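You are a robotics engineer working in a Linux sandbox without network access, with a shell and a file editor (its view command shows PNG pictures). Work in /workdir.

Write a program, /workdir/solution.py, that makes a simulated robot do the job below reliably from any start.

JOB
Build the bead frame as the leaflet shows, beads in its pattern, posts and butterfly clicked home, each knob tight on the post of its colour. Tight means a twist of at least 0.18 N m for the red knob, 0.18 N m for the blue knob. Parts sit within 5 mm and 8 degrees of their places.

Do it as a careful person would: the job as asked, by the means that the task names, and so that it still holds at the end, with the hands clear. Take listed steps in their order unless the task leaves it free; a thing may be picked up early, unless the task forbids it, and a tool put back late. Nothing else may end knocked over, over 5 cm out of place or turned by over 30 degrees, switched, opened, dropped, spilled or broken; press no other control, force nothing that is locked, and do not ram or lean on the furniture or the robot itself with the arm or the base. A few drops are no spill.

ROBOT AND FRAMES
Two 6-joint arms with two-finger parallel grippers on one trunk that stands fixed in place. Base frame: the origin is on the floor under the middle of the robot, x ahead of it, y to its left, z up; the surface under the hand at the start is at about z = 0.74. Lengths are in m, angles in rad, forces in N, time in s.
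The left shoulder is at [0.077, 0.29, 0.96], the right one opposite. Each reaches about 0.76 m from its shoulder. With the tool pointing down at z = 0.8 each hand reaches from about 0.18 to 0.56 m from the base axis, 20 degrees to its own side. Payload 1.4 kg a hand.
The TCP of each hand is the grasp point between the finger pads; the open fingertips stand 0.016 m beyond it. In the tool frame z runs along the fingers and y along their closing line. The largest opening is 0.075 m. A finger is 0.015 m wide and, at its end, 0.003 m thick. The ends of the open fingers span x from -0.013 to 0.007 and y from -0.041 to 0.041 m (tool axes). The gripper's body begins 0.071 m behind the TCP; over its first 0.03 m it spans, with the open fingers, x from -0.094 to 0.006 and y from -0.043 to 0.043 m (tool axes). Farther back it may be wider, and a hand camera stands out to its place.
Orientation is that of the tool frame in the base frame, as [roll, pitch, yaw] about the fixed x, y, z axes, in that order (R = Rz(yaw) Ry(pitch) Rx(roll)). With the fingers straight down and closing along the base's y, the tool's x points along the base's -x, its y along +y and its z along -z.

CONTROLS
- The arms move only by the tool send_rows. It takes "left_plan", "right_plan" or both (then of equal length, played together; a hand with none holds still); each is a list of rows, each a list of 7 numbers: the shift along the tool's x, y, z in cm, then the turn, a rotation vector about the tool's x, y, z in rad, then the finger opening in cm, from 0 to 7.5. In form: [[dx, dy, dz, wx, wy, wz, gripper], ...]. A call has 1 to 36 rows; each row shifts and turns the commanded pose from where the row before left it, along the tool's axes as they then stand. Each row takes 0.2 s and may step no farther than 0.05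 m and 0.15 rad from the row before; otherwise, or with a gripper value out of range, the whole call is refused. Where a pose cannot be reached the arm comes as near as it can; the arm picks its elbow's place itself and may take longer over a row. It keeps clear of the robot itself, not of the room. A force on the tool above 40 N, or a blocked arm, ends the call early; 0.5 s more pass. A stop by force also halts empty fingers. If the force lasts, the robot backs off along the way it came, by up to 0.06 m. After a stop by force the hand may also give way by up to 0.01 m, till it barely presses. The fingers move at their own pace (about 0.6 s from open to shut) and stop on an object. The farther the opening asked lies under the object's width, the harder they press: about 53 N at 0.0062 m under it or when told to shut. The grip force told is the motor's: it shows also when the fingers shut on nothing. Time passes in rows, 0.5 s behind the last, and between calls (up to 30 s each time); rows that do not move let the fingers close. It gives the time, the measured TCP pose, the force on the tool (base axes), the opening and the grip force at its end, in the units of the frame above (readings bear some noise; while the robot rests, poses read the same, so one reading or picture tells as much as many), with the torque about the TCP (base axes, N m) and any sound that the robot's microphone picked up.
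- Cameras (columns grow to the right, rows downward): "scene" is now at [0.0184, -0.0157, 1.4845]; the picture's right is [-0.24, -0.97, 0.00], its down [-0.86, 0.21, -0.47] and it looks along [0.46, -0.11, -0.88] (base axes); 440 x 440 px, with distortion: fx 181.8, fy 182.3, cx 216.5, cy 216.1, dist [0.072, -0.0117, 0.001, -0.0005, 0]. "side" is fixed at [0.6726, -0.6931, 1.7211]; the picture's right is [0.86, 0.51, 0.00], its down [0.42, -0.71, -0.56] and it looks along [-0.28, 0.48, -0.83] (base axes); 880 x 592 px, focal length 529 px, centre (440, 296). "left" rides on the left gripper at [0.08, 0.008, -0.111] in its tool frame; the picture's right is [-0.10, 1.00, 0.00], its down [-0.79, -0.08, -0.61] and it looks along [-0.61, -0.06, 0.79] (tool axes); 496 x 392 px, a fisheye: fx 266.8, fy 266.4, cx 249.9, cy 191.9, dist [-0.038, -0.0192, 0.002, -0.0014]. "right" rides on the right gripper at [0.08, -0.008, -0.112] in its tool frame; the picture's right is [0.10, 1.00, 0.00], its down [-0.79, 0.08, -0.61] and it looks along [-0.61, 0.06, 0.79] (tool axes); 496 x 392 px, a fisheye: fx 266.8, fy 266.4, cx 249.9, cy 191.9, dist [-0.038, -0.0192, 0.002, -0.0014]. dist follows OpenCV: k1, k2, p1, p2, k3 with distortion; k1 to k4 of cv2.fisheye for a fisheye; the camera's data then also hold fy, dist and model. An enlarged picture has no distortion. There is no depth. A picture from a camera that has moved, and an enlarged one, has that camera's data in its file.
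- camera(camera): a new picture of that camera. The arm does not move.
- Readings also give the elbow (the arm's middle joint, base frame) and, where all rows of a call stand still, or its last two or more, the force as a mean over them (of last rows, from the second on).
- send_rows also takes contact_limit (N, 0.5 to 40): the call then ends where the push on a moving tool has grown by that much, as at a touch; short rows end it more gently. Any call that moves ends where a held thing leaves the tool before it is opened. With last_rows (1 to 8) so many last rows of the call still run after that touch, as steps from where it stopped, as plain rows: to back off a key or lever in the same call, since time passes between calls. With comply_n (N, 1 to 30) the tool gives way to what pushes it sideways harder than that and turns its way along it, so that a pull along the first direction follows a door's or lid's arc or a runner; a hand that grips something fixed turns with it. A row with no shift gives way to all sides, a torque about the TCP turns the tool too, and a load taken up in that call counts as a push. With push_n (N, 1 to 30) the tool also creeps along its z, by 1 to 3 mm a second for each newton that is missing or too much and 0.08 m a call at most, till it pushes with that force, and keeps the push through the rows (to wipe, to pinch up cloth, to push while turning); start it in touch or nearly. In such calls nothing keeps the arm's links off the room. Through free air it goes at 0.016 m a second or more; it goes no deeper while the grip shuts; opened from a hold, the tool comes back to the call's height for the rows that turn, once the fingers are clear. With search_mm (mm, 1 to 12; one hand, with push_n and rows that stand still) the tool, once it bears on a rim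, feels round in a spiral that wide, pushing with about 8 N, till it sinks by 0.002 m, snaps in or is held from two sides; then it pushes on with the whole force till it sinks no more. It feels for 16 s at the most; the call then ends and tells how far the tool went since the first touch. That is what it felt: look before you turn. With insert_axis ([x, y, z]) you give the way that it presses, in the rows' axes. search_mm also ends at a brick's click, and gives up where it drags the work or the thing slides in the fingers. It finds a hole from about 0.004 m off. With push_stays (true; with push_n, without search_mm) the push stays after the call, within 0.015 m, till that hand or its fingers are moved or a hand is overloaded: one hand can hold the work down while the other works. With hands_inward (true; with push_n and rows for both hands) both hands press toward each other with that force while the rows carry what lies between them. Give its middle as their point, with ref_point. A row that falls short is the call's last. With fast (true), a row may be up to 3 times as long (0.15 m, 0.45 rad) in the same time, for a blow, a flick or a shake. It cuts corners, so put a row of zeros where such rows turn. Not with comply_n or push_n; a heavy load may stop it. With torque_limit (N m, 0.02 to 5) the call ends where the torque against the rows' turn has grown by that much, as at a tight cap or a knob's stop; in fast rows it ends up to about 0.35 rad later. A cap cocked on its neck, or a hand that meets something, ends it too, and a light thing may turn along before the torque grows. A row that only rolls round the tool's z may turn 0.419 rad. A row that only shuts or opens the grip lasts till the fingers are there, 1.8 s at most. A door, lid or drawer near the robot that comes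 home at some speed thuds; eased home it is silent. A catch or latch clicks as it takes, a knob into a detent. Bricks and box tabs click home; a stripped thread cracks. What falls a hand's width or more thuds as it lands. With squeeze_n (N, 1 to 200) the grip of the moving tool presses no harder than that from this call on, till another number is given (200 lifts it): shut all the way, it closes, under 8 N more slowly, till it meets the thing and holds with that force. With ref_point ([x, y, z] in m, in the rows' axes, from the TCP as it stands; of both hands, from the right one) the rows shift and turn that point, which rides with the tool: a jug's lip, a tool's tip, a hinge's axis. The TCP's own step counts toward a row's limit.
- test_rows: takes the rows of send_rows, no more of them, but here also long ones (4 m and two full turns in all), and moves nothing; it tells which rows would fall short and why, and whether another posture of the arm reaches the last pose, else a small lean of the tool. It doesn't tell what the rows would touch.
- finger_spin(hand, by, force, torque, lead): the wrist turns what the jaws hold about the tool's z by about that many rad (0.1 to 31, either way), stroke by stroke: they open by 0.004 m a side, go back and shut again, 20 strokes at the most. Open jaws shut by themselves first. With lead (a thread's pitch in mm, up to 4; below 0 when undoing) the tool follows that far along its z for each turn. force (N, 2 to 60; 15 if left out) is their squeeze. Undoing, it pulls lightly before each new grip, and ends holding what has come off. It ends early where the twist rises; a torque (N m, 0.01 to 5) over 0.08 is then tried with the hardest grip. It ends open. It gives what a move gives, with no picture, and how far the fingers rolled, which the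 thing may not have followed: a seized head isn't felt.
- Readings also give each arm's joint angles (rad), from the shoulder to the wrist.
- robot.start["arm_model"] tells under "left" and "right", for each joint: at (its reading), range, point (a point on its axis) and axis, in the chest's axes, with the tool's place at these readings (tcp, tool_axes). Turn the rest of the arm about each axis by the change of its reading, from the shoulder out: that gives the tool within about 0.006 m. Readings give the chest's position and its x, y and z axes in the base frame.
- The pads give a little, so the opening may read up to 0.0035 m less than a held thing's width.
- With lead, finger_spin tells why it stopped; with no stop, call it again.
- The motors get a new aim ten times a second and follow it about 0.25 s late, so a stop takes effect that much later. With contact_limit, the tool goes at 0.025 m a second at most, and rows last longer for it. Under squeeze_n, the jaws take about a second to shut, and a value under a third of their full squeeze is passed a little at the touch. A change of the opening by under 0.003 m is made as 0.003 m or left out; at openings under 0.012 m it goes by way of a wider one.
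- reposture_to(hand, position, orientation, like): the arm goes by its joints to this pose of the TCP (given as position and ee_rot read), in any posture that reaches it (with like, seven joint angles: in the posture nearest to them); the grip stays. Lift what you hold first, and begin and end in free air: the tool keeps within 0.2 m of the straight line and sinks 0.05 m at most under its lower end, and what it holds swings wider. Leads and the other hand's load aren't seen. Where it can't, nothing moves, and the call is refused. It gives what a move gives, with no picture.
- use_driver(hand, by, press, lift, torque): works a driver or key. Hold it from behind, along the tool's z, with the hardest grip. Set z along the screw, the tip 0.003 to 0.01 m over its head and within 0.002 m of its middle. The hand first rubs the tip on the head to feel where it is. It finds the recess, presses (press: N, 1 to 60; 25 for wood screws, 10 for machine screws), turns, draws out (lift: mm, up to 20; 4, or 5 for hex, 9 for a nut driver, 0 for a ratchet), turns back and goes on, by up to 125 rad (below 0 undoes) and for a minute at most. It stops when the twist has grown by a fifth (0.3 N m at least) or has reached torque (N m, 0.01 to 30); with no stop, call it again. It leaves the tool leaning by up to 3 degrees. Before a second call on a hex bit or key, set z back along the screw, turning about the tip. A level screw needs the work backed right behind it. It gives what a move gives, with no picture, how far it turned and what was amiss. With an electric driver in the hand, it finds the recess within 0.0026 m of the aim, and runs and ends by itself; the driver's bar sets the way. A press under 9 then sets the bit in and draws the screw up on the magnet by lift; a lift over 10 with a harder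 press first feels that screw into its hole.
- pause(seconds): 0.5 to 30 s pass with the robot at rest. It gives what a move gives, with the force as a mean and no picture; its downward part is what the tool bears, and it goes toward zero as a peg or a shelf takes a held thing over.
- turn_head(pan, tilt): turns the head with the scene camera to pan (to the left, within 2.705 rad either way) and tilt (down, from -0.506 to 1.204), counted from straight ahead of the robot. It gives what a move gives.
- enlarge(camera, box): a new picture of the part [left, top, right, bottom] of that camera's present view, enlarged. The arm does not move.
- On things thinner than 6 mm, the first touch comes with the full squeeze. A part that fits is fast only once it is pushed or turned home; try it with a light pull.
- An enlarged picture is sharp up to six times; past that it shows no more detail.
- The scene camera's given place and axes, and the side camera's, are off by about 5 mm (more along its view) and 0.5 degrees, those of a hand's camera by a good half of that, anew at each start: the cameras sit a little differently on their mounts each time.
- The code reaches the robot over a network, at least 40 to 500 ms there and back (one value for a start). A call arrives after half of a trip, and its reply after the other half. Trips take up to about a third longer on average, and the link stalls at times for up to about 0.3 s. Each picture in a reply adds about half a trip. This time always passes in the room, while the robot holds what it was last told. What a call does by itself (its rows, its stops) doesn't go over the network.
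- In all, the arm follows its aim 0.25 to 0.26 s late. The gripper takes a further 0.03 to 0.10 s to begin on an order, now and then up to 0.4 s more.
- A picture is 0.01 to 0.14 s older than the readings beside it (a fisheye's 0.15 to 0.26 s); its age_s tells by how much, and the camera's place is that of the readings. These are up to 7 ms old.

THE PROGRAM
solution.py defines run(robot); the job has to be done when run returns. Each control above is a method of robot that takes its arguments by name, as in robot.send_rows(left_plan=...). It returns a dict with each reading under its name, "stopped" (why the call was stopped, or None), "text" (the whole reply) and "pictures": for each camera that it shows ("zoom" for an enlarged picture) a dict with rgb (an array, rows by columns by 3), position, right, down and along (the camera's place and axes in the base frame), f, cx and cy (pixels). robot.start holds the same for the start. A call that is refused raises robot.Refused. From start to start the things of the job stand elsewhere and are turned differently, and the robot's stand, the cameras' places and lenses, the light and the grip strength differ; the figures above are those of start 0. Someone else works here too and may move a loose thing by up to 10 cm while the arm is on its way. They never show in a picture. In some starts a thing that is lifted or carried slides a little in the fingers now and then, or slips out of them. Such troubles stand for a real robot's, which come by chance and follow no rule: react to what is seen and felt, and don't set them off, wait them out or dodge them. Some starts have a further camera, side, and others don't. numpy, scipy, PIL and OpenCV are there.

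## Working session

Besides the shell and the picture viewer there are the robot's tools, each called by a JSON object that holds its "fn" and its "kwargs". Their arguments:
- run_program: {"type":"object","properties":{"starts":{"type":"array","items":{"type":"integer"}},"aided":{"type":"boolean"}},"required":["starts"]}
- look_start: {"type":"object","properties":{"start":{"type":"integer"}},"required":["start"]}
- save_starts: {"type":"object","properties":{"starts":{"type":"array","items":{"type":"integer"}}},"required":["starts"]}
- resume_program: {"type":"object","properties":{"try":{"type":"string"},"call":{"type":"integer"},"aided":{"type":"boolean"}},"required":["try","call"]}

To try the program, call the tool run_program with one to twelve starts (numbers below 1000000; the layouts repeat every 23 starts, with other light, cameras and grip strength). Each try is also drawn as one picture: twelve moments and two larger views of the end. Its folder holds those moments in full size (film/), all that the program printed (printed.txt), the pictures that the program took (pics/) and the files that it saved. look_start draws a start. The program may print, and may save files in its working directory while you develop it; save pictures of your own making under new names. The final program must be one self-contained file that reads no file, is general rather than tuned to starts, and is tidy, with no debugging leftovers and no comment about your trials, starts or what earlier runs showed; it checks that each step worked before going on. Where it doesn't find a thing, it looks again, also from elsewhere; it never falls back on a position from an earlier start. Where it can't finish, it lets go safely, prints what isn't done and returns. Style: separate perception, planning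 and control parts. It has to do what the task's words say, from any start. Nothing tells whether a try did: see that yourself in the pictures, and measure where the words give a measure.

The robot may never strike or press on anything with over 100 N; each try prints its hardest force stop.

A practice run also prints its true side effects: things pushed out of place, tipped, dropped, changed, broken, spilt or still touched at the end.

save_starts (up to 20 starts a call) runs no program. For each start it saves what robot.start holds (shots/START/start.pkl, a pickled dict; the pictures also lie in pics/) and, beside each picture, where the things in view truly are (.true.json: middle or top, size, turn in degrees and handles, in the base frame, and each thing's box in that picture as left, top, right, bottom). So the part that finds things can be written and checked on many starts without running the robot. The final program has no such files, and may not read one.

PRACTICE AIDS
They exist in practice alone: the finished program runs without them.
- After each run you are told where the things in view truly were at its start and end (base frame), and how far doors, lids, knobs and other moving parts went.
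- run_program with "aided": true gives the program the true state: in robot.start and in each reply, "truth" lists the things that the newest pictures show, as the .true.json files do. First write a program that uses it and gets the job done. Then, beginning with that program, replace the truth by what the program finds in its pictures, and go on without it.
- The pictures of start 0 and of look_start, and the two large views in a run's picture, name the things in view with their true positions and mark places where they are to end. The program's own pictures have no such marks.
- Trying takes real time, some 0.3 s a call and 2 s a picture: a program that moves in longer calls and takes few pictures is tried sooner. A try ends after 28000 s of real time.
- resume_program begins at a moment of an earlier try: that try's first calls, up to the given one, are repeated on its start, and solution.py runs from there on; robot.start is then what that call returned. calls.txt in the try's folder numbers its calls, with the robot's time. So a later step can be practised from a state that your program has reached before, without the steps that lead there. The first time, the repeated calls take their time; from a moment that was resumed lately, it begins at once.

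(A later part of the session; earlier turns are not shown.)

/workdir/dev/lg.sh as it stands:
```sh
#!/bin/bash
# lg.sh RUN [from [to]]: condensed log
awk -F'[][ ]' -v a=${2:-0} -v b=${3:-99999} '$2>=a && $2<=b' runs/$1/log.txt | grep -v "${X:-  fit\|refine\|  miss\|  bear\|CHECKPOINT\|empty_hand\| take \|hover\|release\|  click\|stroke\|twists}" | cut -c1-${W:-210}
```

{"fn": "run_program", "kwargs": {"starts": [116,119,120,124,126,127,130,132]}}

```text
start 116: the program ran to its end; ended at 1047 s after 713 calls; force stops 0; side effects: none; picture: runs/040_start116/film.png
truly, at the start (base frame, m): frame base middle [0.53, -0.114, 0.762], turned 82.0 degrees; wooden rod middle [0.591, 0.268, 0.827], turned -176.0 degrees; wooden rod middle [0.595, 0.203, 0.827], turned -176.0 degrees; wooden rod middle [0.599, 0.138, 0.827], turned -176.0 degrees; ball bead middle [0.501, 0.338, 0.757], turned -65.0 degrees; ball bead middle [0.511, 0.15, 0.757], turned 37.0 degrees; ball bead middle [0.316, 0.402, 0.757], turned 58.0 degrees; cube bead middle [0.309, 0.036, 0.757], turned 39.0 degrees; cube bead middle [0.327, 0.259, 0.757], turned -159.0 degrees; cube bead middle [0.307, 0.143, 0.757], turned -140.0 degrees; drum bead middle [0.333, -0.132, 0.757], turned 73.0 degrees; drum bead middle [0.758, 0.271, 0.757], turned 165.0 degrees; drum bead middle [0.405, 0.326, 0.757], turned 107.0 degrees; top rail middle [0.368, -0.516, 0.754], turned 78.0 degrees; red post middle [0.638, -0.368, 0.843], turned -108.0 degrees; red knob middle [0.375, -0.223, 0.75], turned -75.0 degrees
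truly, at the end (base frame, m): frame base middle [0.333, 0.02, 0.762], turned 90.0 degrees; wooden rod middle [0.333, -0.044, 0.842], turned 67.0 degrees; wooden rod middle [0.333, 0.019, 0.842], turned 81.0 degrees; wooden rod middle [0.334, 0.085, 0.842], turned 146.0 degrees; ball bead middle [0.332, 0.018, 0.836], turned -67.0 degrees; ball bead middle [0.511, 0.15, 0.757], turned 37.0 degrees; ball bead middle [0.333, -0.045, 0.801], turned 156.0 degrees; cube bead middle [0.334, -0.044, 0.871], turned -1.0 degrees; cube bead middle [0.333, 0.085, 0.836], turned 180.0 degrees; cube bead middle [0.332, 0.019, 0.801], turned -94.0 degrees; drum bead middle [0.334, 0.085, 0.801], turned -161.0 degrees; drum bead middle [0.674, 0.289, 0.757], turned 164.0 degrees; drum bead middle [0.332, -0.044, 0.836], turned 112.0 degrees; top rail middle [0.368, -0.516, 0.754], turned 78.0 degrees; red post middle [0.638, -0.368, 0.843], turned -108.0 degrees; red knob middle [0.375, -0.223, 0.75], turned -75.0 degrees
Giving up: the same step has failed again and again.
Not built in: drum, ball, red post, blue post, rail, red knob, blue knob, butterfly.

start 119: the program ran to its end; ended at 1987 s after 1569 calls; force stops 0; side effects: none; picture: runs/040_start119/film.png
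truly, at the start (base frame, m): frame base middle [0.51, -0.037, 0.762], turned 104.0 degrees; wooden rod middle [0.544, 0.338, 0.827], turned 174.0 degrees; wooden rod middle [0.537, 0.273, 0.827], turned 174.0 degrees; wooden rod middle [0.53, 0.209, 0.827], turned 174.0 degrees; ball bead middle [0.277, 0.05, 0.757], turned -77.0 degrees; ball bead middle [0.399, 0.215, 0.757], turned -15.0 degrees; ball bead middle [0.311, 0.293, 0.757], turned -34.0 degrees; cube bead middle [0.285, 0.115, 0.757], turned 180.0 degrees; cube bead middle [0.415, 0.307, 0.757], turned -39.0 degrees; cube bead middle [0.305, -0.021, 0.757], turned 146.0 degrees; drum bead middle [0.547, 0.484, 0.757], turned 35.0 degrees; drum bead middle [0.447, 0.442, 0.757], turned -147.0 degrees; drum bead middle [0.758, 0.368, 0.757], turned -14.0 degrees; top rail middle [0.35, -0.389, 0.754], turned 91.0 degrees; red post middle [0.55, -0.282, 0.843], turned -83.0 degrees; red knob middle [0.465, -0.509, 0.75], turned -16.0 degrees
truly, at the end (base frame, m): frame base middle [0.343, -0.012, 0.762], turned 91.0 degrees; wooden rod middle [0.341, 0.052, 0.842], turned 170.0 degrees; wooden rod middle [0.344, -0.076, 0.842], turned 110.0 degrees; wooden rod middle [0.342, -0.012, 0.842], turned 147.0 degrees; ball bead middle [0.342, 0.053, 0.871], turned -147.0 degrees; ball bead middle [0.343, -0.076, 0.801], turned 42.0 degrees; ball bead middle [0.341, -0.012, 0.836], turned 147.0 degrees; cube bead middle [0.342, 0.053, 0.836], turned -89.0 degrees; cube bead middle [0.345, -0.077, 0.871], turned -179.0 degrees; cube bead middle [0.341, -0.012, 0.801], turned -75.0 degrees; drum bead middle [0.343, -0.076, 0.836], turned -43.0 degrees; drum bead middle [0.342, 0.053, 0.801], turned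 -157.0 degrees; drum bead middle [0.342, -0.012, 0.871], turned -28.0 degrees; top rail middle [0.343, -0.013, 0.926], turned -89.0 degrees; red post middle [0.345, -0.147, 0.858], turned -88.0 degrees; red knob middle [0.345, -0.147, 0.951], turned -46.0 degrees
The bead frame is built.

start 120: the program ran to its end; ended at 2042 s after 1455 calls; force stops 0; side effects: none; picture: runs/040_start120/film.png
truly, at the start (base frame, m): frame base middle [0.5, -0.155, 0.762], turned -90.0 degrees; wooden rod middle [0.524, 0.215, 0.827], turned -176.0 degrees; wooden rod middle [0.528, 0.151, 0.827], turned -176.0 degrees; wooden rod middle [0.533, 0.086, 0.827], turned -176.0 degrees; ball bead middle [0.366, 0.024, 0.757], turned -60.0 degrees; ball bead middle [0.3, -0.244, 0.757], turned 114.0 degrees; ball bead middle [0.441, 0.234, 0.757], turned 67.0 degrees; cube bead middle [0.386, 0.092, 0.757], turned -115.0 degrees; cube bead middle [0.336, 0.268, 0.757], turned -137.0 degrees; cube bead middle [0.62, -0.172, 0.757], turned 94.0 degrees; drum bead middle [0.331, 0.351, 0.757], turned -168.0 degrees; drum bead middle [0.374, -0.051, 0.757], turned -147.0 degrees; drum bead middle [0.613, 0.233, 0.757], turned 16.0 degrees; top rail middle [0.426, -0.564, 0.754], turned 86.0 degrees; red post middle [0.518, -0.455, 0.843], turned -65.0 degrees; red knob middle [0.701, -0.45, 0.75], turned 111.0 degrees
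truly, at the end (base frame, m): frame base middle [0.353, 0.003, 0.762], turned -90.0 degrees; wooden rod middle [0.353, 0.067, 0.842], turned 57.0 degrees; wooden rod middle [0.353, 0.003, 0.842], turned 36.0 degrees; wooden rod middle [0.353, -0.061, 0.842], turned 55.0 degrees; ball bead middle [0.354, 0.004, 0.836], turned -108.0 degrees; ball bead middle [0.353, 0.068, 0.801], turned -72.0 degrees; ball bead middle [0.353, -0.06, 0.871], turned 25.0 degrees; cube bead middle [0.353, 0.004, 0.801], turned 90.0 degrees; cube bead middle [0.353, 0.066, 0.871], turned -180.0 degrees; cube bead middle [0.353, -0.061, 0.836], turned -180.0 degrees; drum bead middle [0.353, -0.062, 0.801], turned 26.0 degrees; drum bead middle [0.353, 0.067, 0.836], turned -176.0 degrees; drum bead middle [0.353, 0.004, 0.871], turned 19.0 degrees; top rail middle [0.353, 0.004, 0.926], turned -90.0 degrees; red post middle [0.353, 0.138, 0.858], turned 90.0 degrees; red knob middle [0.353, 0.138, 0.951], turned -142.0 degrees
The bead frame is built.

start 124: the program ran to its end; ended at 1093 s after 908 calls; force stops 1, the hardest at 45 N; side effects: none; picture: runs/040_start124/film.png
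truly, at the start (base frame, m): frame base middle [0.533, -0.158, 0.762], turned -92.0 degrees; wooden rod middle [0.566, 0.207, 0.827], turned 176.0 degrees; wooden rod middle [0.562, 0.143, 0.827], turned 176.0 degrees; wooden rod middle [0.558, 0.078, 0.827], turned 176.0 degrees; ball bead middle [0.466, 0.215, 0.757], turned 95.0 degrees; ball bead middle [0.4, -0.011, 0.757], turned 23.0 degrees; ball bead middle [0.32, -0.087, 0.757], turned -142.0 degrees; cube bead middle [0.341, 0.242, 0.757], turned 69.0 degrees; cube bead middle [0.451, 0.099, 0.757], turned -60.0 degrees; cube bead middle [0.754, 0.15, 0.757], turned 131.0 degrees; drum bead middle [0.382, 0.177, 0.757], turned -179.0 degrees; drum bead middle [0.367, 0.099, 0.757], turned 168.0 degrees; drum bead middle [0.412, 0.322, 0.757], turned -15.0 degrees; top rail middle [0.351, -0.381, 0.754], turned -100.0 degrees; red post middle [0.469, -0.461, 0.843], turned -85.0 degrees; red knob middle [0.52, -0.394, 0.75], turned 86.0 degrees
truly, at the end (base frame, m): frame base middle [0.605, -0.261, 0.762], turned -177.0 degrees; wooden rod middle [0.669, -0.257, 0.842], turned 14.0 degrees; wooden rod middle [0.606, -0.262, 0.842], turned -7.0 degrees; wooden rod middle [0.541, -0.264, 0.842], turned -1.0 degrees; ball bead middle [0.541, -0.263, 0.871], turned -12.0 degrees; ball bead middle [0.668, -0.257, 0.801], turned -83.0 degrees; ball bead middle [0.607, -0.262, 0.836], turned 27.0 degrees; cube bead middle [0.541, -0.264, 0.836], turned -86.0 degrees; cube bead middle [0.606, -0.26, 0.801], turned -176.0 degrees; cube bead middle [0.668, -0.257, 0.871], turned 3.0 degrees; drum bead middle [0.606, -0.263, 0.871], turned -168.0 degrees; drum bead middle [0.542, -0.264, 0.801], turned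 180.0 degrees; drum bead middle [0.668, -0.256, 0.836], turned 158.0 degrees; top rail middle [0.351, -0.381, 0.754], turned -100.0 degrees; red post middle [0.74, -0.253, 0.858], turned -87.0 degrees; red knob middle [0.52, -0.394, 0.75], turned 86.0 degrees
Giving up: the same step has failed again and again.
Not built in: blue post, rail, red knob, blue knob, butterfly.

start 126: the program ran to its end; ended at 2239 s after 1571 calls; force stops 0; side effects: none; picture: runs/040_start126/film.png
truly, at the start (base frame, m): frame base middle [0.52, -0.086, 0.762], turned -96.0 degrees; wooden rod middle [0.575, 0.303, 0.827], turned 177.0 degrees; wooden rod middle [0.571, 0.238, 0.827], turned 177.0 degrees; wooden rod middle [0.568, 0.173, 0.827], turned 177.0 degrees; ball bead middle [0.44, 0.356, 0.757], turned -124.0 degrees; ball bead middle [0.367, 0.057, 0.757], turned 78.0 degrees; ball bead middle [0.47, 0.198, 0.757], turned -95.0 degrees; cube bead middle [0.371, -0.044, 0.757], turned 162.0 degrees; cube bead middle [0.395, 0.438, 0.757], turned 154.0 degrees; cube bead middle [0.283, -0.106, 0.757], turned -13.0 degrees; drum bead middle [0.383, -0.149, 0.757], turned 107.0 degrees; drum bead middle [0.394, 0.274, 0.757], turned -32.0 degrees; drum bead middle [0.737, 0.282, 0.757], turned -85.0 degrees; top rail middle [0.34, -0.473, 0.754], turned -69.0 degrees; red post middle [0.48, -0.4, 0.843], turned -68.0 degrees; red knob middle [0.77, -0.416, 0.75], turned -33.0 degrees
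truly, at the end (base frame, m): frame base middle [0.342, 0.017, 0.762], turned -89.0 degrees; wooden rod middle [0.341, 0.018, 0.842], turned 57.0 degrees; wooden rod middle [0.341, 0.082, 0.842], turned 57.0 degrees; wooden rod middle [0.342, -0.046, 0.842], turned 76.0 degrees; ball bead middle [0.341, 0.017, 0.836], turned 74.0 degrees; ball bead middle [0.341, 0.081, 0.801], turned 114.0 degrees; ball bead middle [0.342, -0.046, 0.871], turned 132.0 degrees; cube bead middle [0.341, 0.017, 0.801], turned 92.0 degrees; cube bead middle [0.341, 0.081, 0.871], turned -179.0 degrees; cube bead middle [0.342, -0.047, 0.836], turned 1.0 degrees; drum bead middle [0.341, 0.083, 0.836], turned -158.0 degrees; drum bead middle [0.343, -0.046, 0.801], turned 149.0 degrees; drum bead middle [0.341, 0.017, 0.871], turned -108.0 degrees; top rail middle [0.342, 0.018, 0.926], turned 91.0 degrees; red post middle [0.34, 0.152, 0.858], turned 91.0 degrees; red knob middle [0.34, 0.152, 0.951], turned 45.0 degrees
The bead frame is built.

start 127: the program ran to its end; ended at 1961 s after 1588 calls; force stops 0; side effects: none; picture: runs/040_start127/film.png
truly, at the start (base frame, m): frame base middle [0.437, -0.207, 0.762], turned 15.0 degrees; wooden rod middle [0.58, 0.185, 0.827], turned 180.0 degrees; wooden rod middle [0.58, 0.12, 0.827], turned 180.0 degrees; wooden rod middle [0.58, 0.055, 0.827], turned 180.0 degrees; ball bead middle [0.299, 0.271, 0.757], turned 118.0 degrees; ball bead middle [0.482, 0.024, 0.757], turned -126.0 degrees; ball bead middle [0.726, 0.202, 0.757], turned 31.0 degrees; cube bead middle [0.41, 0.138, 0.757], turned -124.0 degrees; cube bead middle [0.427, 0.223, 0.757], turned 11.0 degrees; cube bead middle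 [0.315, 0.092, 0.757], turned -54.0 degrees; drum bead middle [0.408, 0.051, 0.757], turned 156.0 degrees; drum bead middle [0.385, 0.295, 0.757], turned 108.0 degrees; drum bead middle [0.493, 0.282, 0.757], turned -111.0 degrees; top rail middle [0.364, -0.551, 0.754], turned -89.0 degrees; red post middle [0.591, -0.386, 0.843], turned -103.0 degrees; red knob middle [0.439, -0.535, 0.75], turned -18.0 degrees
truly, at the end (base frame, m): frame base middle [0.349, -0.031, 0.762], turned 93.0 degrees; wooden rod middle [0.353, -0.095, 0.842], turned 180.0 degrees; wooden rod middle [0.35, -0.03, 0.842], turned -166.0 degrees; wooden rod middle [0.346, 0.033, 0.842], turned -144.0 degrees; ball bead middle [0.35, -0.03, 0.836], turned -71.0 degrees; ball bead middle [0.353, -0.094, 0.801], turned -82.0 degrees; ball bead middle [0.347, 0.033, 0.871], turned -51.0 degrees; cube bead middle [0.353, -0.094, 0.871], turned -177.0 degrees; cube bead middle [0.346, 0.034, 0.836], turned 3.0 degrees; cube bead middle [0.349, -0.03, 0.801], turned 3.0 degrees; drum bead middle [0.353, -0.095, 0.836], turned 13.0 degrees; drum bead middle [0.35, -0.03, 0.871], turned -59.0 degrees; drum bead middle [0.346, 0.034, 0.801], turned -114.0 degrees; top rail middle [0.35, -0.031, 0.926], turned 93.0 degrees; red post middle [0.357, -0.165, 0.858], turned 3.0 degrees; red knob middle [0.357, -0.165, 0.951], turned -61.0 degrees
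Giving up: the same step has failed again and again.
Not built in: blue knob, butterfly.

start 130: the program ran to its end; ended at 1656 s after 1270 calls; force stops 0; side effects: none; picture: runs/040_start130/film.png
truly, at the start (base frame, m): frame base middle [0.47, -0.077, 0.762], turned 89.0 degrees; wooden rod middle [0.564, 0.36, 0.827], turned 175.0 degrees; wooden rod middle [0.558, 0.295, 0.827], turned 175.0 degrees; wooden rod middle [0.552, 0.23, 0.827], turned 175.0 degrees; ball bead middle [0.47, 0.188, 0.757], turned 16.0 degrees; ball bead middle [0.299, -0.141, 0.757], turned -154.0 degrees; ball bead middle [0.324, -0.059, 0.757], turned 122.0 degrees; cube bead middle [0.508, 0.451, 0.757], turned 29.0 degrees; cube bead middle [0.347, 0.05, 0.757], turned -146.0 degrees; cube bead middle [0.301, 0.251, 0.757], turned -139.0 degrees; drum bead middle [0.335, 0.392, 0.757], turned -103.0 degrees; drum bead middle [0.377, 0.14, 0.757], turned -17.0 degrees; drum bead middle [0.421, 0.331, 0.757], turned -60.0 degrees; top rail middle [0.34, -0.35, 0.754], turned -93.0 degrees; red post middle [0.576, -0.332, 0.843], turned -93.0 degrees; red knob middle [0.482, -0.404, 0.75], turned -30.0 degrees
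truly, at the end (base frame, m): frame base middle [0.357, 0.001, 0.762], turned 93.0 degrees; wooden rod middle [0.354, 0.065, 0.842], turned 36.0 degrees; wooden rod middle [0.357, 0.001, 0.842], turned 22.0 degrees; wooden rod middle [0.36, -0.063, 0.842], turned 81.0 degrees; ball bead middle [0.354, 0.066, 0.871], turned 33.0 degrees; ball bead middle [0.358, 0.001, 0.836], turned -146.0 degrees; ball bead middle [0.359, -0.063, 0.801], turned -44.0 degrees; cube bead middle [0.354, 0.066, 0.836], turned 93.0 degrees; cube bead middle [0.357, 0.0, 0.801], turned -177.0 degrees; cube bead middle [0.361, -0.064, 0.871], turned -177.0 degrees; drum bead middle [0.36, -0.064, 0.836], turned 116.0 degrees; drum bead middle [0.357, 0.002, 0.871], turned -124.0 degrees; drum bead middle [0.354, 0.066, 0.801], turned -56.0 degrees; top rail middle [0.357, 0.0, 0.926], turned 93.0 degrees; red post middle [0.363, -0.134, 0.858], turned 3.0 degrees; red knob middle [0.363, -0.134, 0.951], turned 136.0 degrees
Giving up: the same step has failed again and again.
Not built in: blue knob, butterfly.

start 132: the program ran to its end; ended at 2309 s after 1676 calls; force stops 0; side effects: none; picture: runs/040_start132/film.png
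truly, at the start (base frame, m): frame base middle [0.502, -0.17, 0.762], turned -91.0 degrees; wooden rod middle [0.584, 0.194, 0.827], turned 180.0 degrees; wooden rod middle [0.584, 0.129, 0.827], turned 180.0 degrees; wooden rod middle [0.584, 0.064, 0.827], turned 180.0 degrees; ball bead middle [0.501, 0.119, 0.757], turned 57.0 degrees; ball bead middle [0.298, -0.153, 0.757], turned -166.0 degrees; ball bead middle [0.566, 0.313, 0.757], turned 17.0 degrees; cube bead middle [0.309, 0.205, 0.757], turned 30.0 degrees; cube bead middle [0.384, 0.375, 0.757], turned 53.0 degrees; cube bead middle [0.494, 0.042, 0.757], turned 152.0 degrees; drum bead middle [0.365, -0.042, 0.757], turned 143.0 degrees; drum bead middle [0.41, 0.193, 0.757], turned 1.0 degrees; drum bead middle [0.749, 0.211, 0.757], turned 54.0 degrees; top rail middle [0.336, -0.488, 0.754], turned -71.0 degrees; red post middle [0.539, -0.413, 0.843], turned -116.0 degrees; red knob middle [0.613, -0.161, 0.75], turned 91.0 degrees
truly, at the end (base frame, m): frame base middle [0.342, -0.041, 0.762], turned -96.0 degrees; wooden rod middle [0.349, 0.022, 0.842], turned 104.0 degrees; wooden rod middle [0.343, -0.041, 0.842], turned 74.0 degrees; wooden rod middle [0.336, -0.105, 0.842], turned 51.0 degrees; ball bead middle [0.336, -0.104, 0.871], turned -80.0 degrees; ball bead middle [0.349, 0.023, 0.801], turned -88.0 degrees; ball bead middle [0.343, -0.041, 0.836], turned 74.0 degrees; cube bead middle [0.348, 0.023, 0.871], turned 84.0 degrees; cube bead middle [0.336, -0.105, 0.836], turned 84.0 degrees; cube bead middle [0.343, -0.042, 0.801], turned 131.0 degrees; drum bead middle [0.35, 0.022, 0.836], turned -168.0 degrees; drum bead middle [0.337, -0.104, 0.801], turned 19.0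 degrees; drum bead middle [0.344, -0.041, 0.871], turned 63.0 degrees; top rail middle [0.342, -0.041, 0.926], turned 84.0 degrees; red post middle [0.356, 0.093, 0.858], turned -96.0 degrees; red knob middle [0.356, 0.093, 0.951], turned -57.0 degrees
The bead frame is built.
```

```bash
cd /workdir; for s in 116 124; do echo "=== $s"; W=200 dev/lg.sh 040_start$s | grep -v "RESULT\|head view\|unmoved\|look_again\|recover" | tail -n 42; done
```

```text
=== 116
[345 503s]   plan left ball [0.313 0.403 0.758] slant 20 cost 1.4 to [ 0.332 -0.043  0.784]
[384 556s] BUILD 4 cube
[384 556s]   plan left cube [0.394 0.419 0.759] slant 10 cost 2.2 to [0.331 0.019 0.785]
[415 596s] BUILD 5 drum
[415 596s]   plan right drum [ 0.316 -0.358  0.757] slant 25 cost 2.1 to [0.332 0.083 0.784]
[461 655s] BUILD 6 drum
[461 655s]   plan left drum [0.402 0.327 0.758] slant 15 cost 1.5 to [ 0.331 -0.043  0.82 ]
[494 706s] BUILD 7 ball
[494 706s]   plan left ball [0.498 0.341 0.758] slant 10 cost 1.4 to [0.331 0.02  0.819]
[533 750s] BUILD 8 cube
[533 750s]   plan left cube [0.324 0.26  0.758] slant 5 cost 1.3 to [0.332 0.082 0.819]
[567 790s] BUILD 9 cube
[567 790s]   plan right cube [ 0.397 -0.298  0.758] slant 10 cost 0.9 to [ 0.333 -0.046  0.854]
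[601 833s] BUILD 10 drum
[610 840s]   gone [] new [('drum', [0.748, 0.27, 0.761], 90, np.float64(0.51))] missing [] base [0.3315 0.0195] 90.1
[610 840s] draw_nearer drum
[620 878s]   rake drum [0.757 0.273 0.758] 47 [ 0.0282 -0.0071  0.011 ]
[633 891s]   plan left drum [0.672 0.293 0.759] slant 38 cost 5.5 to [0.331 0.021 0.854]
[639 902s] PRINT Trouble: the drum is not where it was seen.
[649 910s]   gone [] new [] missing [] base [0.3315 0.0195] 90.0
[649 910s] BUILD 10 drum
[649 910s]   plan left drum [0.67  0.292 0.761] slant 55 cost 4.1 to [0.332 0.019 0.854]
[654 930s] PRINT Trouble: the drum is not where it was seen.
[664 938s]   gone [] new [] missing [] base [0.3315 0.0195] 90.1
[664 938s] BUILD 10 drum
[664 938s]   plan left drum [0.67  0.292 0.761] slant 55 cost 6.7 to [0.332 0.019 0.854]
[668 960s] PRINT Trouble: the drum is not where it was seen.
[678 967s]   gone [] new [] missing [] base [0.3315 0.0195] 90.1
[678 967s] BUILD 10 drum
[678 967s]   plan left drum [0.67  0.292 0.761] slant 33 cost 7.3 to [0.332 0.019 0.854]
[684 986s] PRINT Trouble: the drum is not where it was seen.
[694 994s]   gone [] new [] missing [] base [0.3315 0.0195] 90.1
[694 994s] BUILD 10 drum
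[694 994s]   plan left drum [0.67  0.292 0.761] slant 55 cost 8.5 to [0.4  0.24 0.74]
[698 1014s] PRINT Trouble: the drum is not where it was seen.
[708 1022s]   gone [] new [] missing [] base [0.3315 0.0195] 90.1
[708 1022s] BUILD 10 drum
[708 1022s]   plan left drum [0.67  0.292 0.761] slant 55 cost 10.0 to [0.44 0.4  0.74]
[712 1040s] PRINT Trouble: the drum is not where it was seen.
[712 1040s] PRINT Giving up: the same step has failed again and again.
[713 1047s] PRINT Not built in: drum, ball, red post, blue post, rail, red knob, blue knob, butterfly.
[713 1047s] real 1133 cpu 235
=== 124
[388 518s] BUILD 3 ball
[388 518s]   plan left ball [0.476 0.358 0.76 ] slant 15 cost 2.2 to [0.34  0.068 0.784]
[427 561s] BUILD 4 cube
[427 561s]   plan left cube [0.451 0.099 0.757] slant 15 cost 2.5 to [0.34  0.004 0.785]
[464 596s] BUILD 5 drum
[464 596s]   plan left drum [0.334 0.357 0.758] slant 20 cost 2.3 to [ 0.341 -0.06   0.784]
[498 634s] BUILD 6 drum
[498 634s]   plan left drum [0.409 0.322 0.758] slant 10 cost 1.6 to [0.339 0.068 0.821]
[534 671s] BUILD 7 ball
[534 671s]   plan right ball [ 0.441 -0.362  0.758] slant 15 cost 1.4 to [0.341 0.005 0.819]
[568 715s] BUILD 8 cube
[568 715s]   plan left cube [0.34  0.242 0.758] slant 25 cost 1.9 to [ 0.341 -0.059  0.819]
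[605 755s] BUILD 9 cube
[605 755s] draw_nearer cube
[610 769s]   rake cube [0.752 0.15  0.757] 62 [ 0.0247 -0.011   0.0155]
[623 781s]   plan left cube [0.677 0.179 0.759] slant 45 cost 4.3 to [0.338 0.067 0.855]
[657 816s] BUILD 10 drum
[657 816s]   plan right drum [ 0.342 -0.6    0.76 ] slant 10 cost 1.5 to [0.34  0.004 0.854]
[691 858s] BUILD 11 ball
[691 858s]   plan left ball [0.465 0.216 0.758] slant 20 cost 1.0 to [ 0.341 -0.058  0.854]
[724 900s] BUILD 12 red post
[724 900s]   plan right red post [ 0.475 -0.467  0.842] slant 25 cost 0.4 to [0.338 0.14  0.763]
[773 948s]   call send_rows right {} F [-4.5, -4.2, 13.7] w 0.0254 heard: snap
[783 956s] BUILD 13 blue post
[783 956s]   plan right blue post [ 0.481 -0.531  0.842] slant 15 cost 0.1 to [ 0.341 -0.131  0.762]
[833 1004s] LEARNED [ 3.1008  0.2799 -7.2049]
[841 1010s] PRINT Trouble: the frame is not where it was seen.
[851 1014s] PRINT Trouble: the frame is not to be found.
[861 1027s] PRINT Trouble: the frame is not to be found.
[871 1038s] PRINT Trouble: the frame is not to be found.
[881 1049s] PRINT Trouble: the frame is not to be found.
[891 1060s] PRINT Trouble: the frame is not to be found.
[891 1060s] PRINT Giving up: the same step has failed again and again.
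[894 1060s] put_down right 
[901 1082s]   call send_rows right {} F [-3.6, 2.8, 13.9] w 0.0254 stops so far: 1, the hardest at 45 N / stopped in row 5 (right hand): the force on the tool passed its limit at 45 N (the readings ar
[902 1083s]   call send_rows right {} F [-0.3, 0.3, -0.5] w 0.0295 stops so far: 1, the hardest at 45 N
[903 1085s]   call pause right {'seconds': 1} F [0.0, 0.4, 0.4] w 0.0295 stops so far: 1, the hardest at 45 N
[904 1086s]   call send_rows right {} F [3.0, 0.9, 0.8] w 0.0363 stops so far: 1, the hardest at 45 N
[905 1088s]   call send_rows right {} F [-1.7, -0.8, -2.6] w 0.0363 stops so far: 1, the hardest at 45 N
[908 1092s]   call send_rows right {} F [-0.7, -2.3, 3.2] w 0.0363 stops so far: 1, the hardest at 45 N
[908 1092s] PRINT Not built in: blue post, rail, red knob, blue knob, butterfly.
[908 1092s] real 1322 cpu 243
```

```bash
cd /workdir && X=CHECKP W=200 dev/lg.sh 040_start124 783 852; cat dev/tr.sh; dev/tr.sh 040_start124 800 842 | cut -c1-190
```

```text
[783 956s]   fit red post 1 (-0.2 0.5 -0.0 | 0.0 0.1 -0.2) sup 1.00 mer 1.00 n 40
[783 956s] RESULT red post (-0.1 0.5 -0.0 | 0.0 0.0 0.0)
[783 956s] BUILD 13 blue post
[783 956s] empty_hand
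[783 956s]   plan right blue post [ 0.481 -0.531  0.842] slant 15 cost 0.1 to [ 0.341 -0.131  0.762]
[783 956s] take right
[787 963s]   fit blue post 1 (-7.6 8.4 -1.7 | -0.3 -0.1 0.5) sup 0.83 mer 0.86 n 81
[790 965s]   fit blue post 1 (0.7 -0.1 0.0 | -0.2 -0.1 -0.1) sup 1.00 mer 1.00 n 61
[798 972s]   fit stand 1 (-5.7 -1.1 2.0 | -0.1 0.3 -1.9) sup 0.78 mer 0.79 n 168
[798 972s]   fit stand 1 (-11.9 7.3 -11.7 | 2.8 2.0 -1.1) sup 0.40 mer 0.37 n 179
[798 972s] hover right blue post
[802 975s]   fit blue post 1 (-2.4 0.4 -0.6 | -0.3 0.5 -0.0) sup 1.00 mer 1.00 n 69
[803 975s]   refine blue post 1 (-0.1 -0.1 0.9 | -0.0 -0.2 0.2) sup 1.00 mer 1.00 n 187 z 0.8098
[804 975s]   fit base 1 (-0.9 0.7 -0.2 | -0.3 0.1 0.1) sup 0.82 mer 0.78 n 196
[806 975s]   refine base 2 (0.4 -0.1 -1.2 | 0.1 -0.2 -0.1) sup 0.94 mer 0.92 n 321 z 0.7386
[807 975s]   head view (-1.2 -0.5 1.3 | -0.0 0.0 0.2) 0.91 257.0
[808 975s]   fit blue post 2 (-2.7 -0.4 5.4 | 0.0 -0.6 -0.5) sup 0.94 mer 0.94 n 107
[809 975s]   refine blue post 2 (-0.0 0.0 0.1 | 0.0 0.1 -0.1) sup 1.00 mer 1.00 n 225 z 0.8152
[813 980s]   refine base 2 (-2.1 1.3 0.7 | 0.1 0.4 0.2) sup 0.90 mer 0.89 n 292 z 0.7392
[813 980s]   miss (1.0 -2.2 37.0 | -0.2 -0.2 -0.1)
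[816 982s]   refine base 2 (0.1 0.0 -0.1 | -0.0 -0.0 -0.0) sup 0.90 mer 0.90 n 294 z 0.7391
[816 982s]   miss (0.6 -0.5 33.4 | -0.0 -0.2 -0.1)
[819 983s]   refine base 2 (0.1 -0.2 0.4 | 0.0 -0.0 -0.0) sup 0.90 mer 0.90 n 297 z 0.7394
[819 983s]   miss (-0.9 0.2 29.5 | -0.0 -0.1 -0.1)
[823 985s]   refine base 2 (1.5 -1.0 -0.1 | 0.1 -0.0 -0.2) sup 0.89 mer 0.88 n 294 z 0.7393
[823 985s]   miss (-0.5 1.7 28.6 | 0.1 0.1 0.0)
[825 990s]   bear (-1.7 -0.5 17.7 | 0.0 0.0 0.0)
[826 992s]   bear (-2.4 -0.1 16.1 | 0.0 0.0 0.0)
[827 995s]   bear (-2.3 -0.2 14.8 | 0.0 0.0 0.0)
[828 997s]   bear (-2.2 0.0 14.3 | 0.0 0.0 0.0)
[829 998s]   bear (-2.4 0.1 11.3 | 0.0 0.0 0.0)
[830 1000s]   bear (-2.2 -0.3 9.5 | 0.0 0.0 0.0)
[831 1002s]   bear (-2.4 -0.1 8.3 | 0.0 0.0 0.0)
[832 1003s]   bear (-2.4 0.2 7.1 | 0.0 0.0 0.0)
[833 1004s]   bear (-2.6 -0.0 6.5 | 0.0 0.0 0.0)
[833 1004s] LEARNED [ 3.1008  0.2799 -7.2049]
[837 1008s]   fit blue post 1 (0.1 0.0 -1.0 | -0.1 1.0 -0.0) sup 0.89 mer 0.91 n 66
[838 1008s]   refine blue post 1 (0.0 -0.2 -0.0 | -0.0 -0.1 -0.1) sup 0.71 mer 0.69 n 182 z 0.7918
[839 1008s]   fit base 1 (-3.3 3.8 -0.0 | 0.0 0.0 -0.6) sup 0.05 mer 0.06 n 190
[840 1008s]   head view (-10.0 5.0 0.4 | -0.1 -0.0 0.2) 0.07 246.2
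[841 1010s] PRINT Trouble: the frame is not where it was seen.
[841 1010s] recover
[842 1011s] look_again
[851 1014s]   fit base 1 (-0.4 2.8 -0.0 | 0.0 -0.0 -2.9) sup 0.01 mer 0.01 n 475
[851 1014s]   fit base 1 (47.7 -164.0 -0.2 | 0.0 0.0 -9.9) sup 0.05 mer 0.05 n 479
[851 1014s]   fit base 1 (5.6 -164.4 0.3 | -0.0 0.0 7.5) sup 0.05 mer 0.05 n 451
[851 1014s]   fit base 1 (41.7 -205.4 0.1 | 0.0 0.0 1.5) sup 0.08 mer 0.08 n 475
[851 1014s]   fit base 1 (3.8 -163.5 -0.1 | -0.0 -0.0 1.9) sup 0.05 mer 0.05 n 434
[851 1014s]   fit base 1 (-4.0 4.3 -0.1 | 0.0 -0.0 8.9) sup 0.00 mer 0.00 n 476
[851 1014s]   fit base 1 (38.6 -94.2 0.1 | -0.0 0.0 -11.7) sup 0.03 mer 0.03 n 461
[851 1014s]   fit base 1 (88.1 -192.9 -0.2 | 0.0 -0.0 -4.7) sup 0.05 mer 0.05 n 491
[851 1014s]   fit base 1 (-1.6 -3.3 -0.0 | -0.0 0.0 -1.6) sup 0.13 mer 0.12 n 471
[851 1014s]   fit base 1 (-1.5 -3.6 0.1 | -0.0 0.0 -1.6) sup 0.13 mer 0.13 n 448
[851 1014s]   fit base 1 (3.5 -3.6 -0.3 | 0.0 -0.0 2.2) sup 0.08 mer 0.09 n 503
[851 1014s]   fit base 1 (-6.3 -22.6 0.4 | 0.0 -0.0 3.4) sup 0.09 mer 0.10 n 495
[851 1014s]   fit base 1 (7.2 -23.0 -0.1 | -0.0 0.0 2.4) sup 0.10 mer 0.10 n 207
[851 1014s]   fit base 1 (4.1 -23.4 -0.2 | -0.0 0.0 0.3) sup 0.09 mer 0.09 n 214
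[851 1014s] PRINT Trouble: the frame is not to be found.
[851 1014s] recover
[852 1025s] look_again
#!/bin/bash
awk -F'[][]' -v a=$2 -v b=$3 '$2>=a && $2<=b' runs/$1/trace.txt | sed "${S:-s/trim ([^)]*)//}" | cut -c1-190
[810] right at [ 0.3424 -0.1285  0.9352] read-cmd (-0.2 -1.7 0.5 | -0.3 0.4 0.1)  F [5.1, 1.6, -0.4] M [-0.06, 0.0, 0.07] w 0.0254  
[811] right at [ 0.3426 -0.1274  0.9321] read-cmd (-0.2 -1.6 1.8 | -0.3 0.4 0.2)  F [-0.3, -0.4, 1.1] M [-0.03, 0.04, 0.04] w 0.0254  
[814] right at [ 0.3423 -0.1258  0.9285] read-cmd (0.0 -1.5 2.6 | -0.4 0.1 -0.0)  F [-0.5, -1.7, 1.5] M [0.0, 0.04, 0.05] w 0.0254  
[817] right at [ 0.3409 -0.1251  0.9249] read-cmd (-1.4 -1.1 1.9 | -0.4 0.0 -0.1)  F [0.9, -0.3, 1.8] M [0.01, 0.06, 0.05] w 0.0254  
[820] right at [ 0.3429 -0.1253  0.9237] read-cmd (-0.1 -0.9 1.3 | -0.3 0.2 -0.3)  F [-5.6, -2.6, -2.6] M [0.04, -0.03, 0.0] w 0.0254  
[824] right at [ 0.3443 -0.1258  0.924 ] read-cmd (0.7 0.0 2.4 | -0.2 0.3 -0.3)  F [0.9, 1.6, 0.1] M [-0.02, -0.01, -0.04] w 0.0254  
[825] right at [ 0.3422 -0.1271  0.9127] read-cmd (-1.4 -1.3 -8.9 | -0.4 0.5 -0.3)  F [0.9, 1.5, 4.8] M [-0.11, 0.07, -0.08] w 0.0254 PUSH 
[826] right at [ 0.3418 -0.1267  0.9111] read-cmd (-1.8 -1.0 -1.6 | -0.4 0.6 -0.2)  F [-0.4, -0.4, 6.7] M [-0.1, 0.15, -0.05] w 0.0254 PUSH 
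[827] right at [ 0.3419 -0.1268  0.9098] read-cmd (-1.8 -1.1 -1.3 | -0.4 0.6 -0.3)  F [-2.2, 0.0, 6.0] M [-0.15, 0.13, -0.02] w 0.0254 PUSH 
[828] right at [ 0.3419 -0.1268  0.9093] read-cmd (-1.8 -1.1 -0.5 | -0.3 0.5 -0.3)  F [-2.5, -1.0, 5.0] M [-0.06, 0.09, -0.09] w 0.0254 PUSH 
[829] right at [ 0.3418 -0.1267  0.9063] read-cmd (-1.9 -1.0 -3.0 | -0.3 0.6 -0.4)  F [-1.1, -0.9, 7.7] M [-0.15, 0.12, -0.07] w 0.0254 PUSH 
[830] right at [ 0.342  -0.1271  0.9045] read-cmd (-1.7 -1.4 -1.8 | -0.3 0.6 -0.5)  F [-1.7, -0.4, 8.6] M [-0.16, 0.14, -0.11] w 0.0254 PUSH 
[831] right at [ 0.3418 -0.1269  0.9033] read-cmd (-1.9 -1.3 -1.2 | -0.3 0.6 -0.6)  F [-0.3, -0.6, 11.3] M [-0.16, 0.18, -0.1] w 0.0254 PUSH 
[832] right at [ 0.3418 -0.1266  0.9021] read-cmd (-1.9 -1.0 -1.2 | -0.3 0.6 -0.5)  F [-2.1, -1.1, 9.4] M [-0.17, 0.12, -0.13] w 0.0254 PUSH 
[833] right at [ 0.3416 -0.1268  0.9015] read-cmd (-2.1 -1.2 -0.6 | -0.3 0.6 -0.6)  F [-1.4, -0.8, 9.9] M [-0.18, 0.11, -0.11] w 0.0254 PUSH 
[834] right at [ 0.3412 -0.1297  0.9178] read-cmd (0.0 -3.0 -8.1 | -1.0 0.3 -0.8)  F [-0.3, 0.0, -10.3] M [-0.29, -0.21, -0.11] w 0.0254  
[835] right at [ 0.4075 -0.1337  0.9263] read-cmd (-4.6 -6.8 -8.1 | -2.7 1.2 1.1)  F [-7.1, -4.1, -8.2] M [-0.4, -0.16, 0.2] w 0.0254  
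[841] right at [ 0.4083 -0.135   0.9246] read-cmd (0.8 -1.4 -5.4 | -0.5 0.2 0.1)  F [2.3, 1.8, -2.9] M [-0.15, -0.27, 0.04] w 0.0254  
[842] right at [ 0.4083 -0.1352  0.9219] read-cmd (0.3 -0.6 -2.7 | -0.3 0.2 -0.2)  F [-0.2, 0.5, -2.5] M [0.09, -0.19, 0.06] w 0.0254  
```

View /workdir/runs/040_start124/film.png

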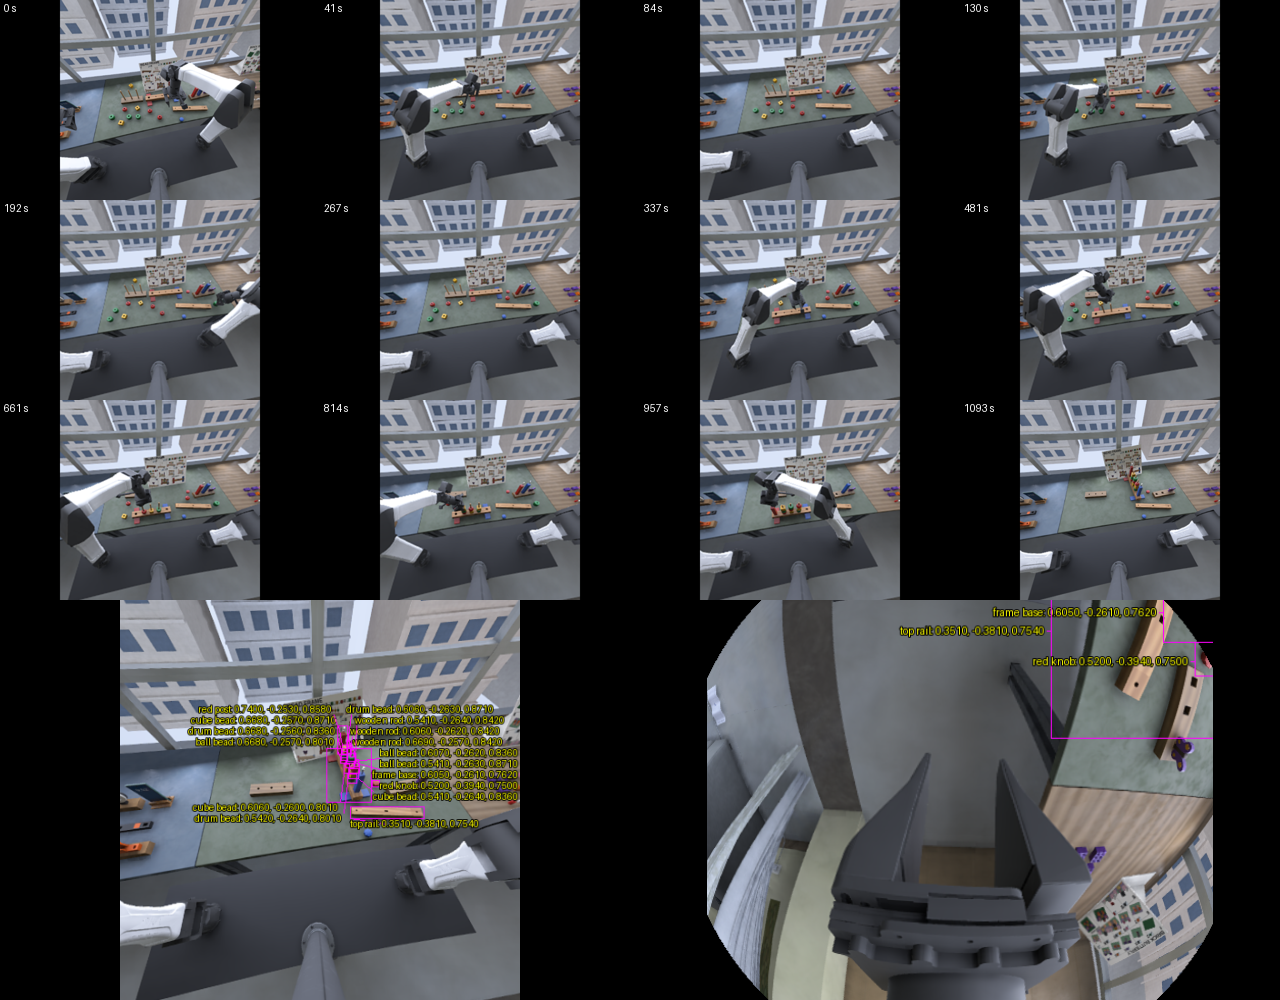

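```bash
cd /workdir && for s in 127 130; do echo "=== $s"; W=200 dev/lg.sh 040_start$s | grep -v "head view\|unmoved\|look_again\|recover" | tail -n 34; done; cd runs/040_start116; ls | grep drum | tail -n 12 | tr '\n' ' '
```

```text
=== 127
[1312 1600s]   plan left blue knob [0.393 0.28  0.753] slant 25 cost 4.1 to [0.391 0.275 0.758]
[1324 1619s] put_down left 
[1336 1632s] PRINT Trouble: no blue knob can be brought to its place.
[1346 1639s]   gone [] new [] missing [] base [ 0.3501 -0.0315] 93.2
[1346 1639s] BUILD 16 blue knob
[1346 1639s]   plan left blue knob [0.399 0.278 0.754] slant 25 cost 3.3 to [0.389 0.28  0.758]
[1359 1664s] put_down left 
[1370 1677s]   plan left blue knob [0.393 0.282 0.751] slant 25 cost 4.5 to [0.391 0.275 0.758]
[1381 1694s] put_down left 
[1393 1706s]   plan left blue knob [0.402 0.279 0.754] slant 25 cost 3.3 to [0.389 0.28  0.758]
[1406 1724s] put_down left 
[1417 1738s]   plan left blue knob [0.398 0.28  0.754] slant 25 cost 3.5 to [0.391 0.275 0.758]
[1428 1756s] put_down left 
[1439 1768s] PRINT Trouble: no blue knob can be brought to its place.
[1449 1775s]   gone [] new [] missing [] base [ 0.3501 -0.0315] 93.2
[1449 1775s] BUILD 16 blue knob
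[1449 1775s]   plan left blue knob [0.401 0.278 0.754] slant 25 cost 3.3 to [0.389 0.28  0.758]
[1462 1800s] put_down left 
[1473 1812s]   plan left blue knob [0.388 0.28  0.752] slant 25 cost 3.8 to [0.391 0.275 0.758]
[1476 1820s] PRINT Trouble: the blue knob is not where it was seen.
[1486 1826s]   gone [] new [] missing [] base [ 0.3501 -0.0314] 93.2
[1486 1826s] BUILD 16 blue knob
[1486 1826s]   plan left blue knob [0.39  0.279 0.758] slant 25 cost 2.3 to [0.391 0.275 0.758]
[1499 1851s] put_down left 
[1511 1864s]   plan left blue knob [0.401 0.279 0.754] slant 25 cost 3.2 to [0.389 0.28  0.758]
[1524 1883s] put_down left 
[1536 1896s]   plan left blue knob [0.391 0.281 0.754] slant 25 cost 3.9 to [0.391 0.275 0.758]
[1550 1914s] put_down left 
[1563 1927s]   plan left blue knob [0.398 0.279 0.754] slant 25 cost 3.4 to [0.389 0.28  0.758]
[1576 1944s] put_down left 
[1587 1955s] PRINT Trouble: no blue knob can be brought to its place.
[1587 1955s] PRINT Giving up: the same step has failed again and again.
[1588 1961s] PRINT Not built in: blue knob, butterfly.
[1588 1961s] real 2103 cpu 403
=== 130
[919 1167s] BUILD 14 rail
[919 1167s]   plan right rail [ 0.337 -0.417  0.756] slant 25 cost 0.8 to [0.351 0.005 0.912]
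[970 1219s] RESULT rail (-0.1 -0.2 0.1 | 0.0 0.0 0.0)
[970 1219s] BUILD 15 red knob
[970 1219s]   plan right red knob [ 0.48  -0.402  0.75 ] slant 0 cost 3.2 to [ 0.352 -0.131  0.941]
[1190 1537s] RESULT red knob (-1.0 0.7 0.6 | 0.0 0.0 0.0)
[1190 1537s] BUILD 16 blue knob
[1190 1537s] draw_nearer blue knob
[1194 1552s]   rake blue knob [ 0.745 -0.401  0.749] 59 [ 0.0116 -0.0043  0.0085]
[1207 1564s] PRINT Trouble: the blue knob has not come along.
[1218 1573s]   gone [('blue knob', [0.69, -0.381, 0.751])] new [('blue knob', [0.751, -0.402, 0.75], 0, np.float64(0.85))] missing [] base [0.357 0.003] 92.5
[1218 1573s] BUILD 16 blue knob
[1218 1573s] draw_nearer blue knob
[1222 1592s]   rake blue knob [ 0.75  -0.405  0.749] 62 [ 0.0067 -0.0025  0.0085]
[1235 1604s] PRINT Trouble: the blue knob has not come along.
[1246 1614s]   gone [('blue knob', [0.691, -0.382, 0.751])] new [('blue knob', [0.752, -0.403, 0.75], 0, np.float64(0.88))] missing [] base [0.357 0.003] 92.5
[1246 1614s] BUILD 16 blue knob
[1246 1614s] draw_nearer blue knob
[1246 1614s] PRINT Trouble: no blue knob is within reach.
[1254 1614s]   gone [] new [] missing [] base [0.357 0.003] 92.5
[1254 1614s] BUILD 16 blue knob
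[1254 1614s] draw_nearer blue knob
[1254 1614s] PRINT Trouble: no blue knob is within reach.
[1262 1614s]   gone [] new [] missing [] base [0.3571 0.003 ] 92.5
[1262 1614s] BUILD 16 blue knob
[1262 1614s] draw_nearer blue knob
[1262 1614s] PRINT Trouble: no blue knob is within reach.
[1270 1614s]   gone [] new [] missing [] base [0.357 0.003] 92.5
[1270 1614s] BUILD 16 blue knob
[1270 1614s] draw_nearer blue knob
[1270 1614s] PRINT Trouble: no blue knob is within reach.
[1270 1614s] PRINT Giving up: the same step has failed again and again.
[1270 1614s] PRINT Not built in: blue knob, butterfly.
[1270 1614s] real 1803 cpu 298
f0477_drum.jpg f0494_drum.jpg f0615_drum.jpg f0620_drum.jpg f0633_drum.jpg f0639_drum.jpg f0654_drum.jpg f0668_drum.jpg f0681_drum.jpg f0684_drum.jpg f0698_drum.jpg f0712_drum.jpg 
```

```bash
cd /workdir && W=220 dev/lg.sh 040_start127 | grep -v "head view\|unmoved\|look_again\|recover" | sed -n '/BUILD 15/,$p' | head -24; X=CHECKP W=200 dev/lg.sh 040_start130 1190 1236;  ls runs/040_start127 | grep knob | tail -n 45 | head -20 | tr '\n' ' '; ls runs/040_start130 | grep blueknob | tr '\n' ' '
```

```text
[827 974s] BUILD 15 red knob
[827 974s]   plan right red knob [ 0.438 -0.535  0.75 ] slant 0 cost 2.9 to [ 0.342 -0.163  0.941]
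[863 1029s]   call send_rows right {'torque_limit': 0.4, 'push_n': 3} F [-4.6, -0.8, -1.4] w 0.0315 stopped in row 29 (right hand): the torque grew by the amount asked; the commanded pose is now the measured one
[1159 1359s] RESULT red knob (0.4 -0.7 1.1 | 0.0 0.0 0.0)
[1159 1359s] BUILD 16 blue knob
[1159 1359s]   plan right blue knob [ 0.476 -0.607  0.75 ] slant 45 cost 4.0 to [0.38 0.22 0.74]
[1172 1383s] put_down right 
[1185 1404s]   plan left blue knob [0.379 0.221 0.749] slant 0 cost 2.5 to [0.342 0.103 0.938]
[1194 1424s] PRINT Trouble: the blue knob is not where it was seen.
[1204 1429s]   gone [('blue knob', [0.381, 0.224, 0.751])] new [('blue knob', [0.299, 0.223, 0.758], 90, np.float64(0.78))] missing [] base [ 0.3501 -0.0315] 93.2
[1204 1429s] BUILD 16 blue knob
[1204 1429s]   plan left blue knob [0.299 0.223 0.758] slant 20 cost 2.3 to [0.389 0.28  0.758]
[1217 1465s] put_down left 
[1228 1480s]   plan left blue knob [0.403 0.278 0.753] slant 0 cost 2.2 to [0.389 0.28  0.758]
[1231 1488s] PRINT Trouble: the blue knob is not where it was seen.
[1241 1494s]   gone [] new [] missing [] base [ 0.3501 -0.0314] 93.2
[1241 1494s] BUILD 16 blue knob
[1241 1494s]   plan left blue knob [0.403 0.278 0.758] slant 25 cost 1.9 to [0.391 0.275 0.758]
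[1252 1520s] put_down left 
[1264 1534s]   plan left blue knob [0.399 0.279 0.754] slant 25 cost 3.4 to [0.389 0.28  0.758]
[1277 1556s] put_down left 
[1290 1568s]   plan left blue knob [0.4   0.278 0.754] slant 25 cost 3.6 to [0.389 0.28  0.758]
[1301 1588s] put_down left 
[1312 1600s]   plan left blue knob [0.393 0.28  0.753] slant 25 cost 4.1 to [0.391 0.275 0.758]
[1190 1537s]   fit red knob 1 (-1.0 0.8 0.6 | 0.1 0.0 20.8) sup 0.92 mer 0.89 n 143
[1190 1537s] RESULT red knob (-1.0 0.7 0.6 | 0.0 0.0 0.0)
[1190 1537s] BUILD 16 blue knob
[1190 1537s] empty_hand
[1190 1537s] draw_nearer blue knob
[1194 1552s]   fit blue knob 1 (0.2 -1.8 -1.4 | 0.0 0.1 -1.9) sup 0.94 mer 0.93 n 48
[1194 1552s]   rake blue knob [ 0.745 -0.401  0.749] 59 [ 0.0116 -0.0043  0.0085]
[1207 1564s]   fit blue knob 1 (0.4 0.3 0.0 | 0.0 0.0 -0.6) sup 0.00 mer 0.00 n 145
[1207 1564s]   fit blue knob 1 (23.3 -2.9 12.2 | -0.1 -0.1 -24.6) sup 0.14 mer 0.21 n 73
[1207 1564s] PRINT Trouble: the blue knob has not come along.
[1207 1564s] recover
[1209 1568s] look_again
[1218 1573s]   fit base 1 (0.8 -0.2 0.4 | 0.0 -0.0 -0.0) sup 0.78 mer 0.78 n 629
[1218 1573s]   gone [('blue knob', [0.69, -0.381, 0.751])] new [('blue knob', [0.751, -0.402, 0.75], 0, np.float64(0.85))] missing [] base [0.357 0.003] 92.5
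[1218 1573s] BUILD 16 blue knob
[1218 1573s] empty_hand
[1218 1573s] draw_nearer blue knob
[1222 1592s]   fit blue knob 1 (-0.4 -2.5 -1.5 | 0.1 0.0 -0.0) sup 0.98 mer 0.98 n 42
[1222 1592s]   rake blue knob [ 0.75  -0.405  0.749] 62 [ 0.0067 -0.0025  0.0085]
[1235 1604s]   fit blue knob 1 (0.0 0.0 0.0 | 0.0 0.0 0.0) sup 0.00 mer 0.00 n 142
[1235 1604s]   fit blue knob 1 (18.2 -6.3 6.7 | -0.2 -0.1 -11.6) sup 0.13 mer 0.12 n 127
[1235 1604s] PRINT Trouble: the blue knob has not come along.
[1235 1604s] recover
f1293_blueknob.jpg f1295_blueknob.jpg f1303_blueknob.jpg f1312_blueknob.jpg f1316_blueknob.jpg f1318_blueknob.jpg f1327_blueknob.jpg f1336_blueknob.jpg f1350_blueknob.jpg f1353_blueknob.jpg f1362_blueknob.jpg f1370_blueknob.jpg f1373_blueknob.jpg f1375_blueknob.jpg f1384_blueknob.jpg f1393_blueknob.jpg f1397_blueknob.jpg f1400_blueknob.jpg f1409_blueknob.jpg f1417_blueknob.jpg f1194_blueknob.jpg f1207_blueknob.jpg f1222_blueknob.jpg f1235_blueknob.jpg 
```

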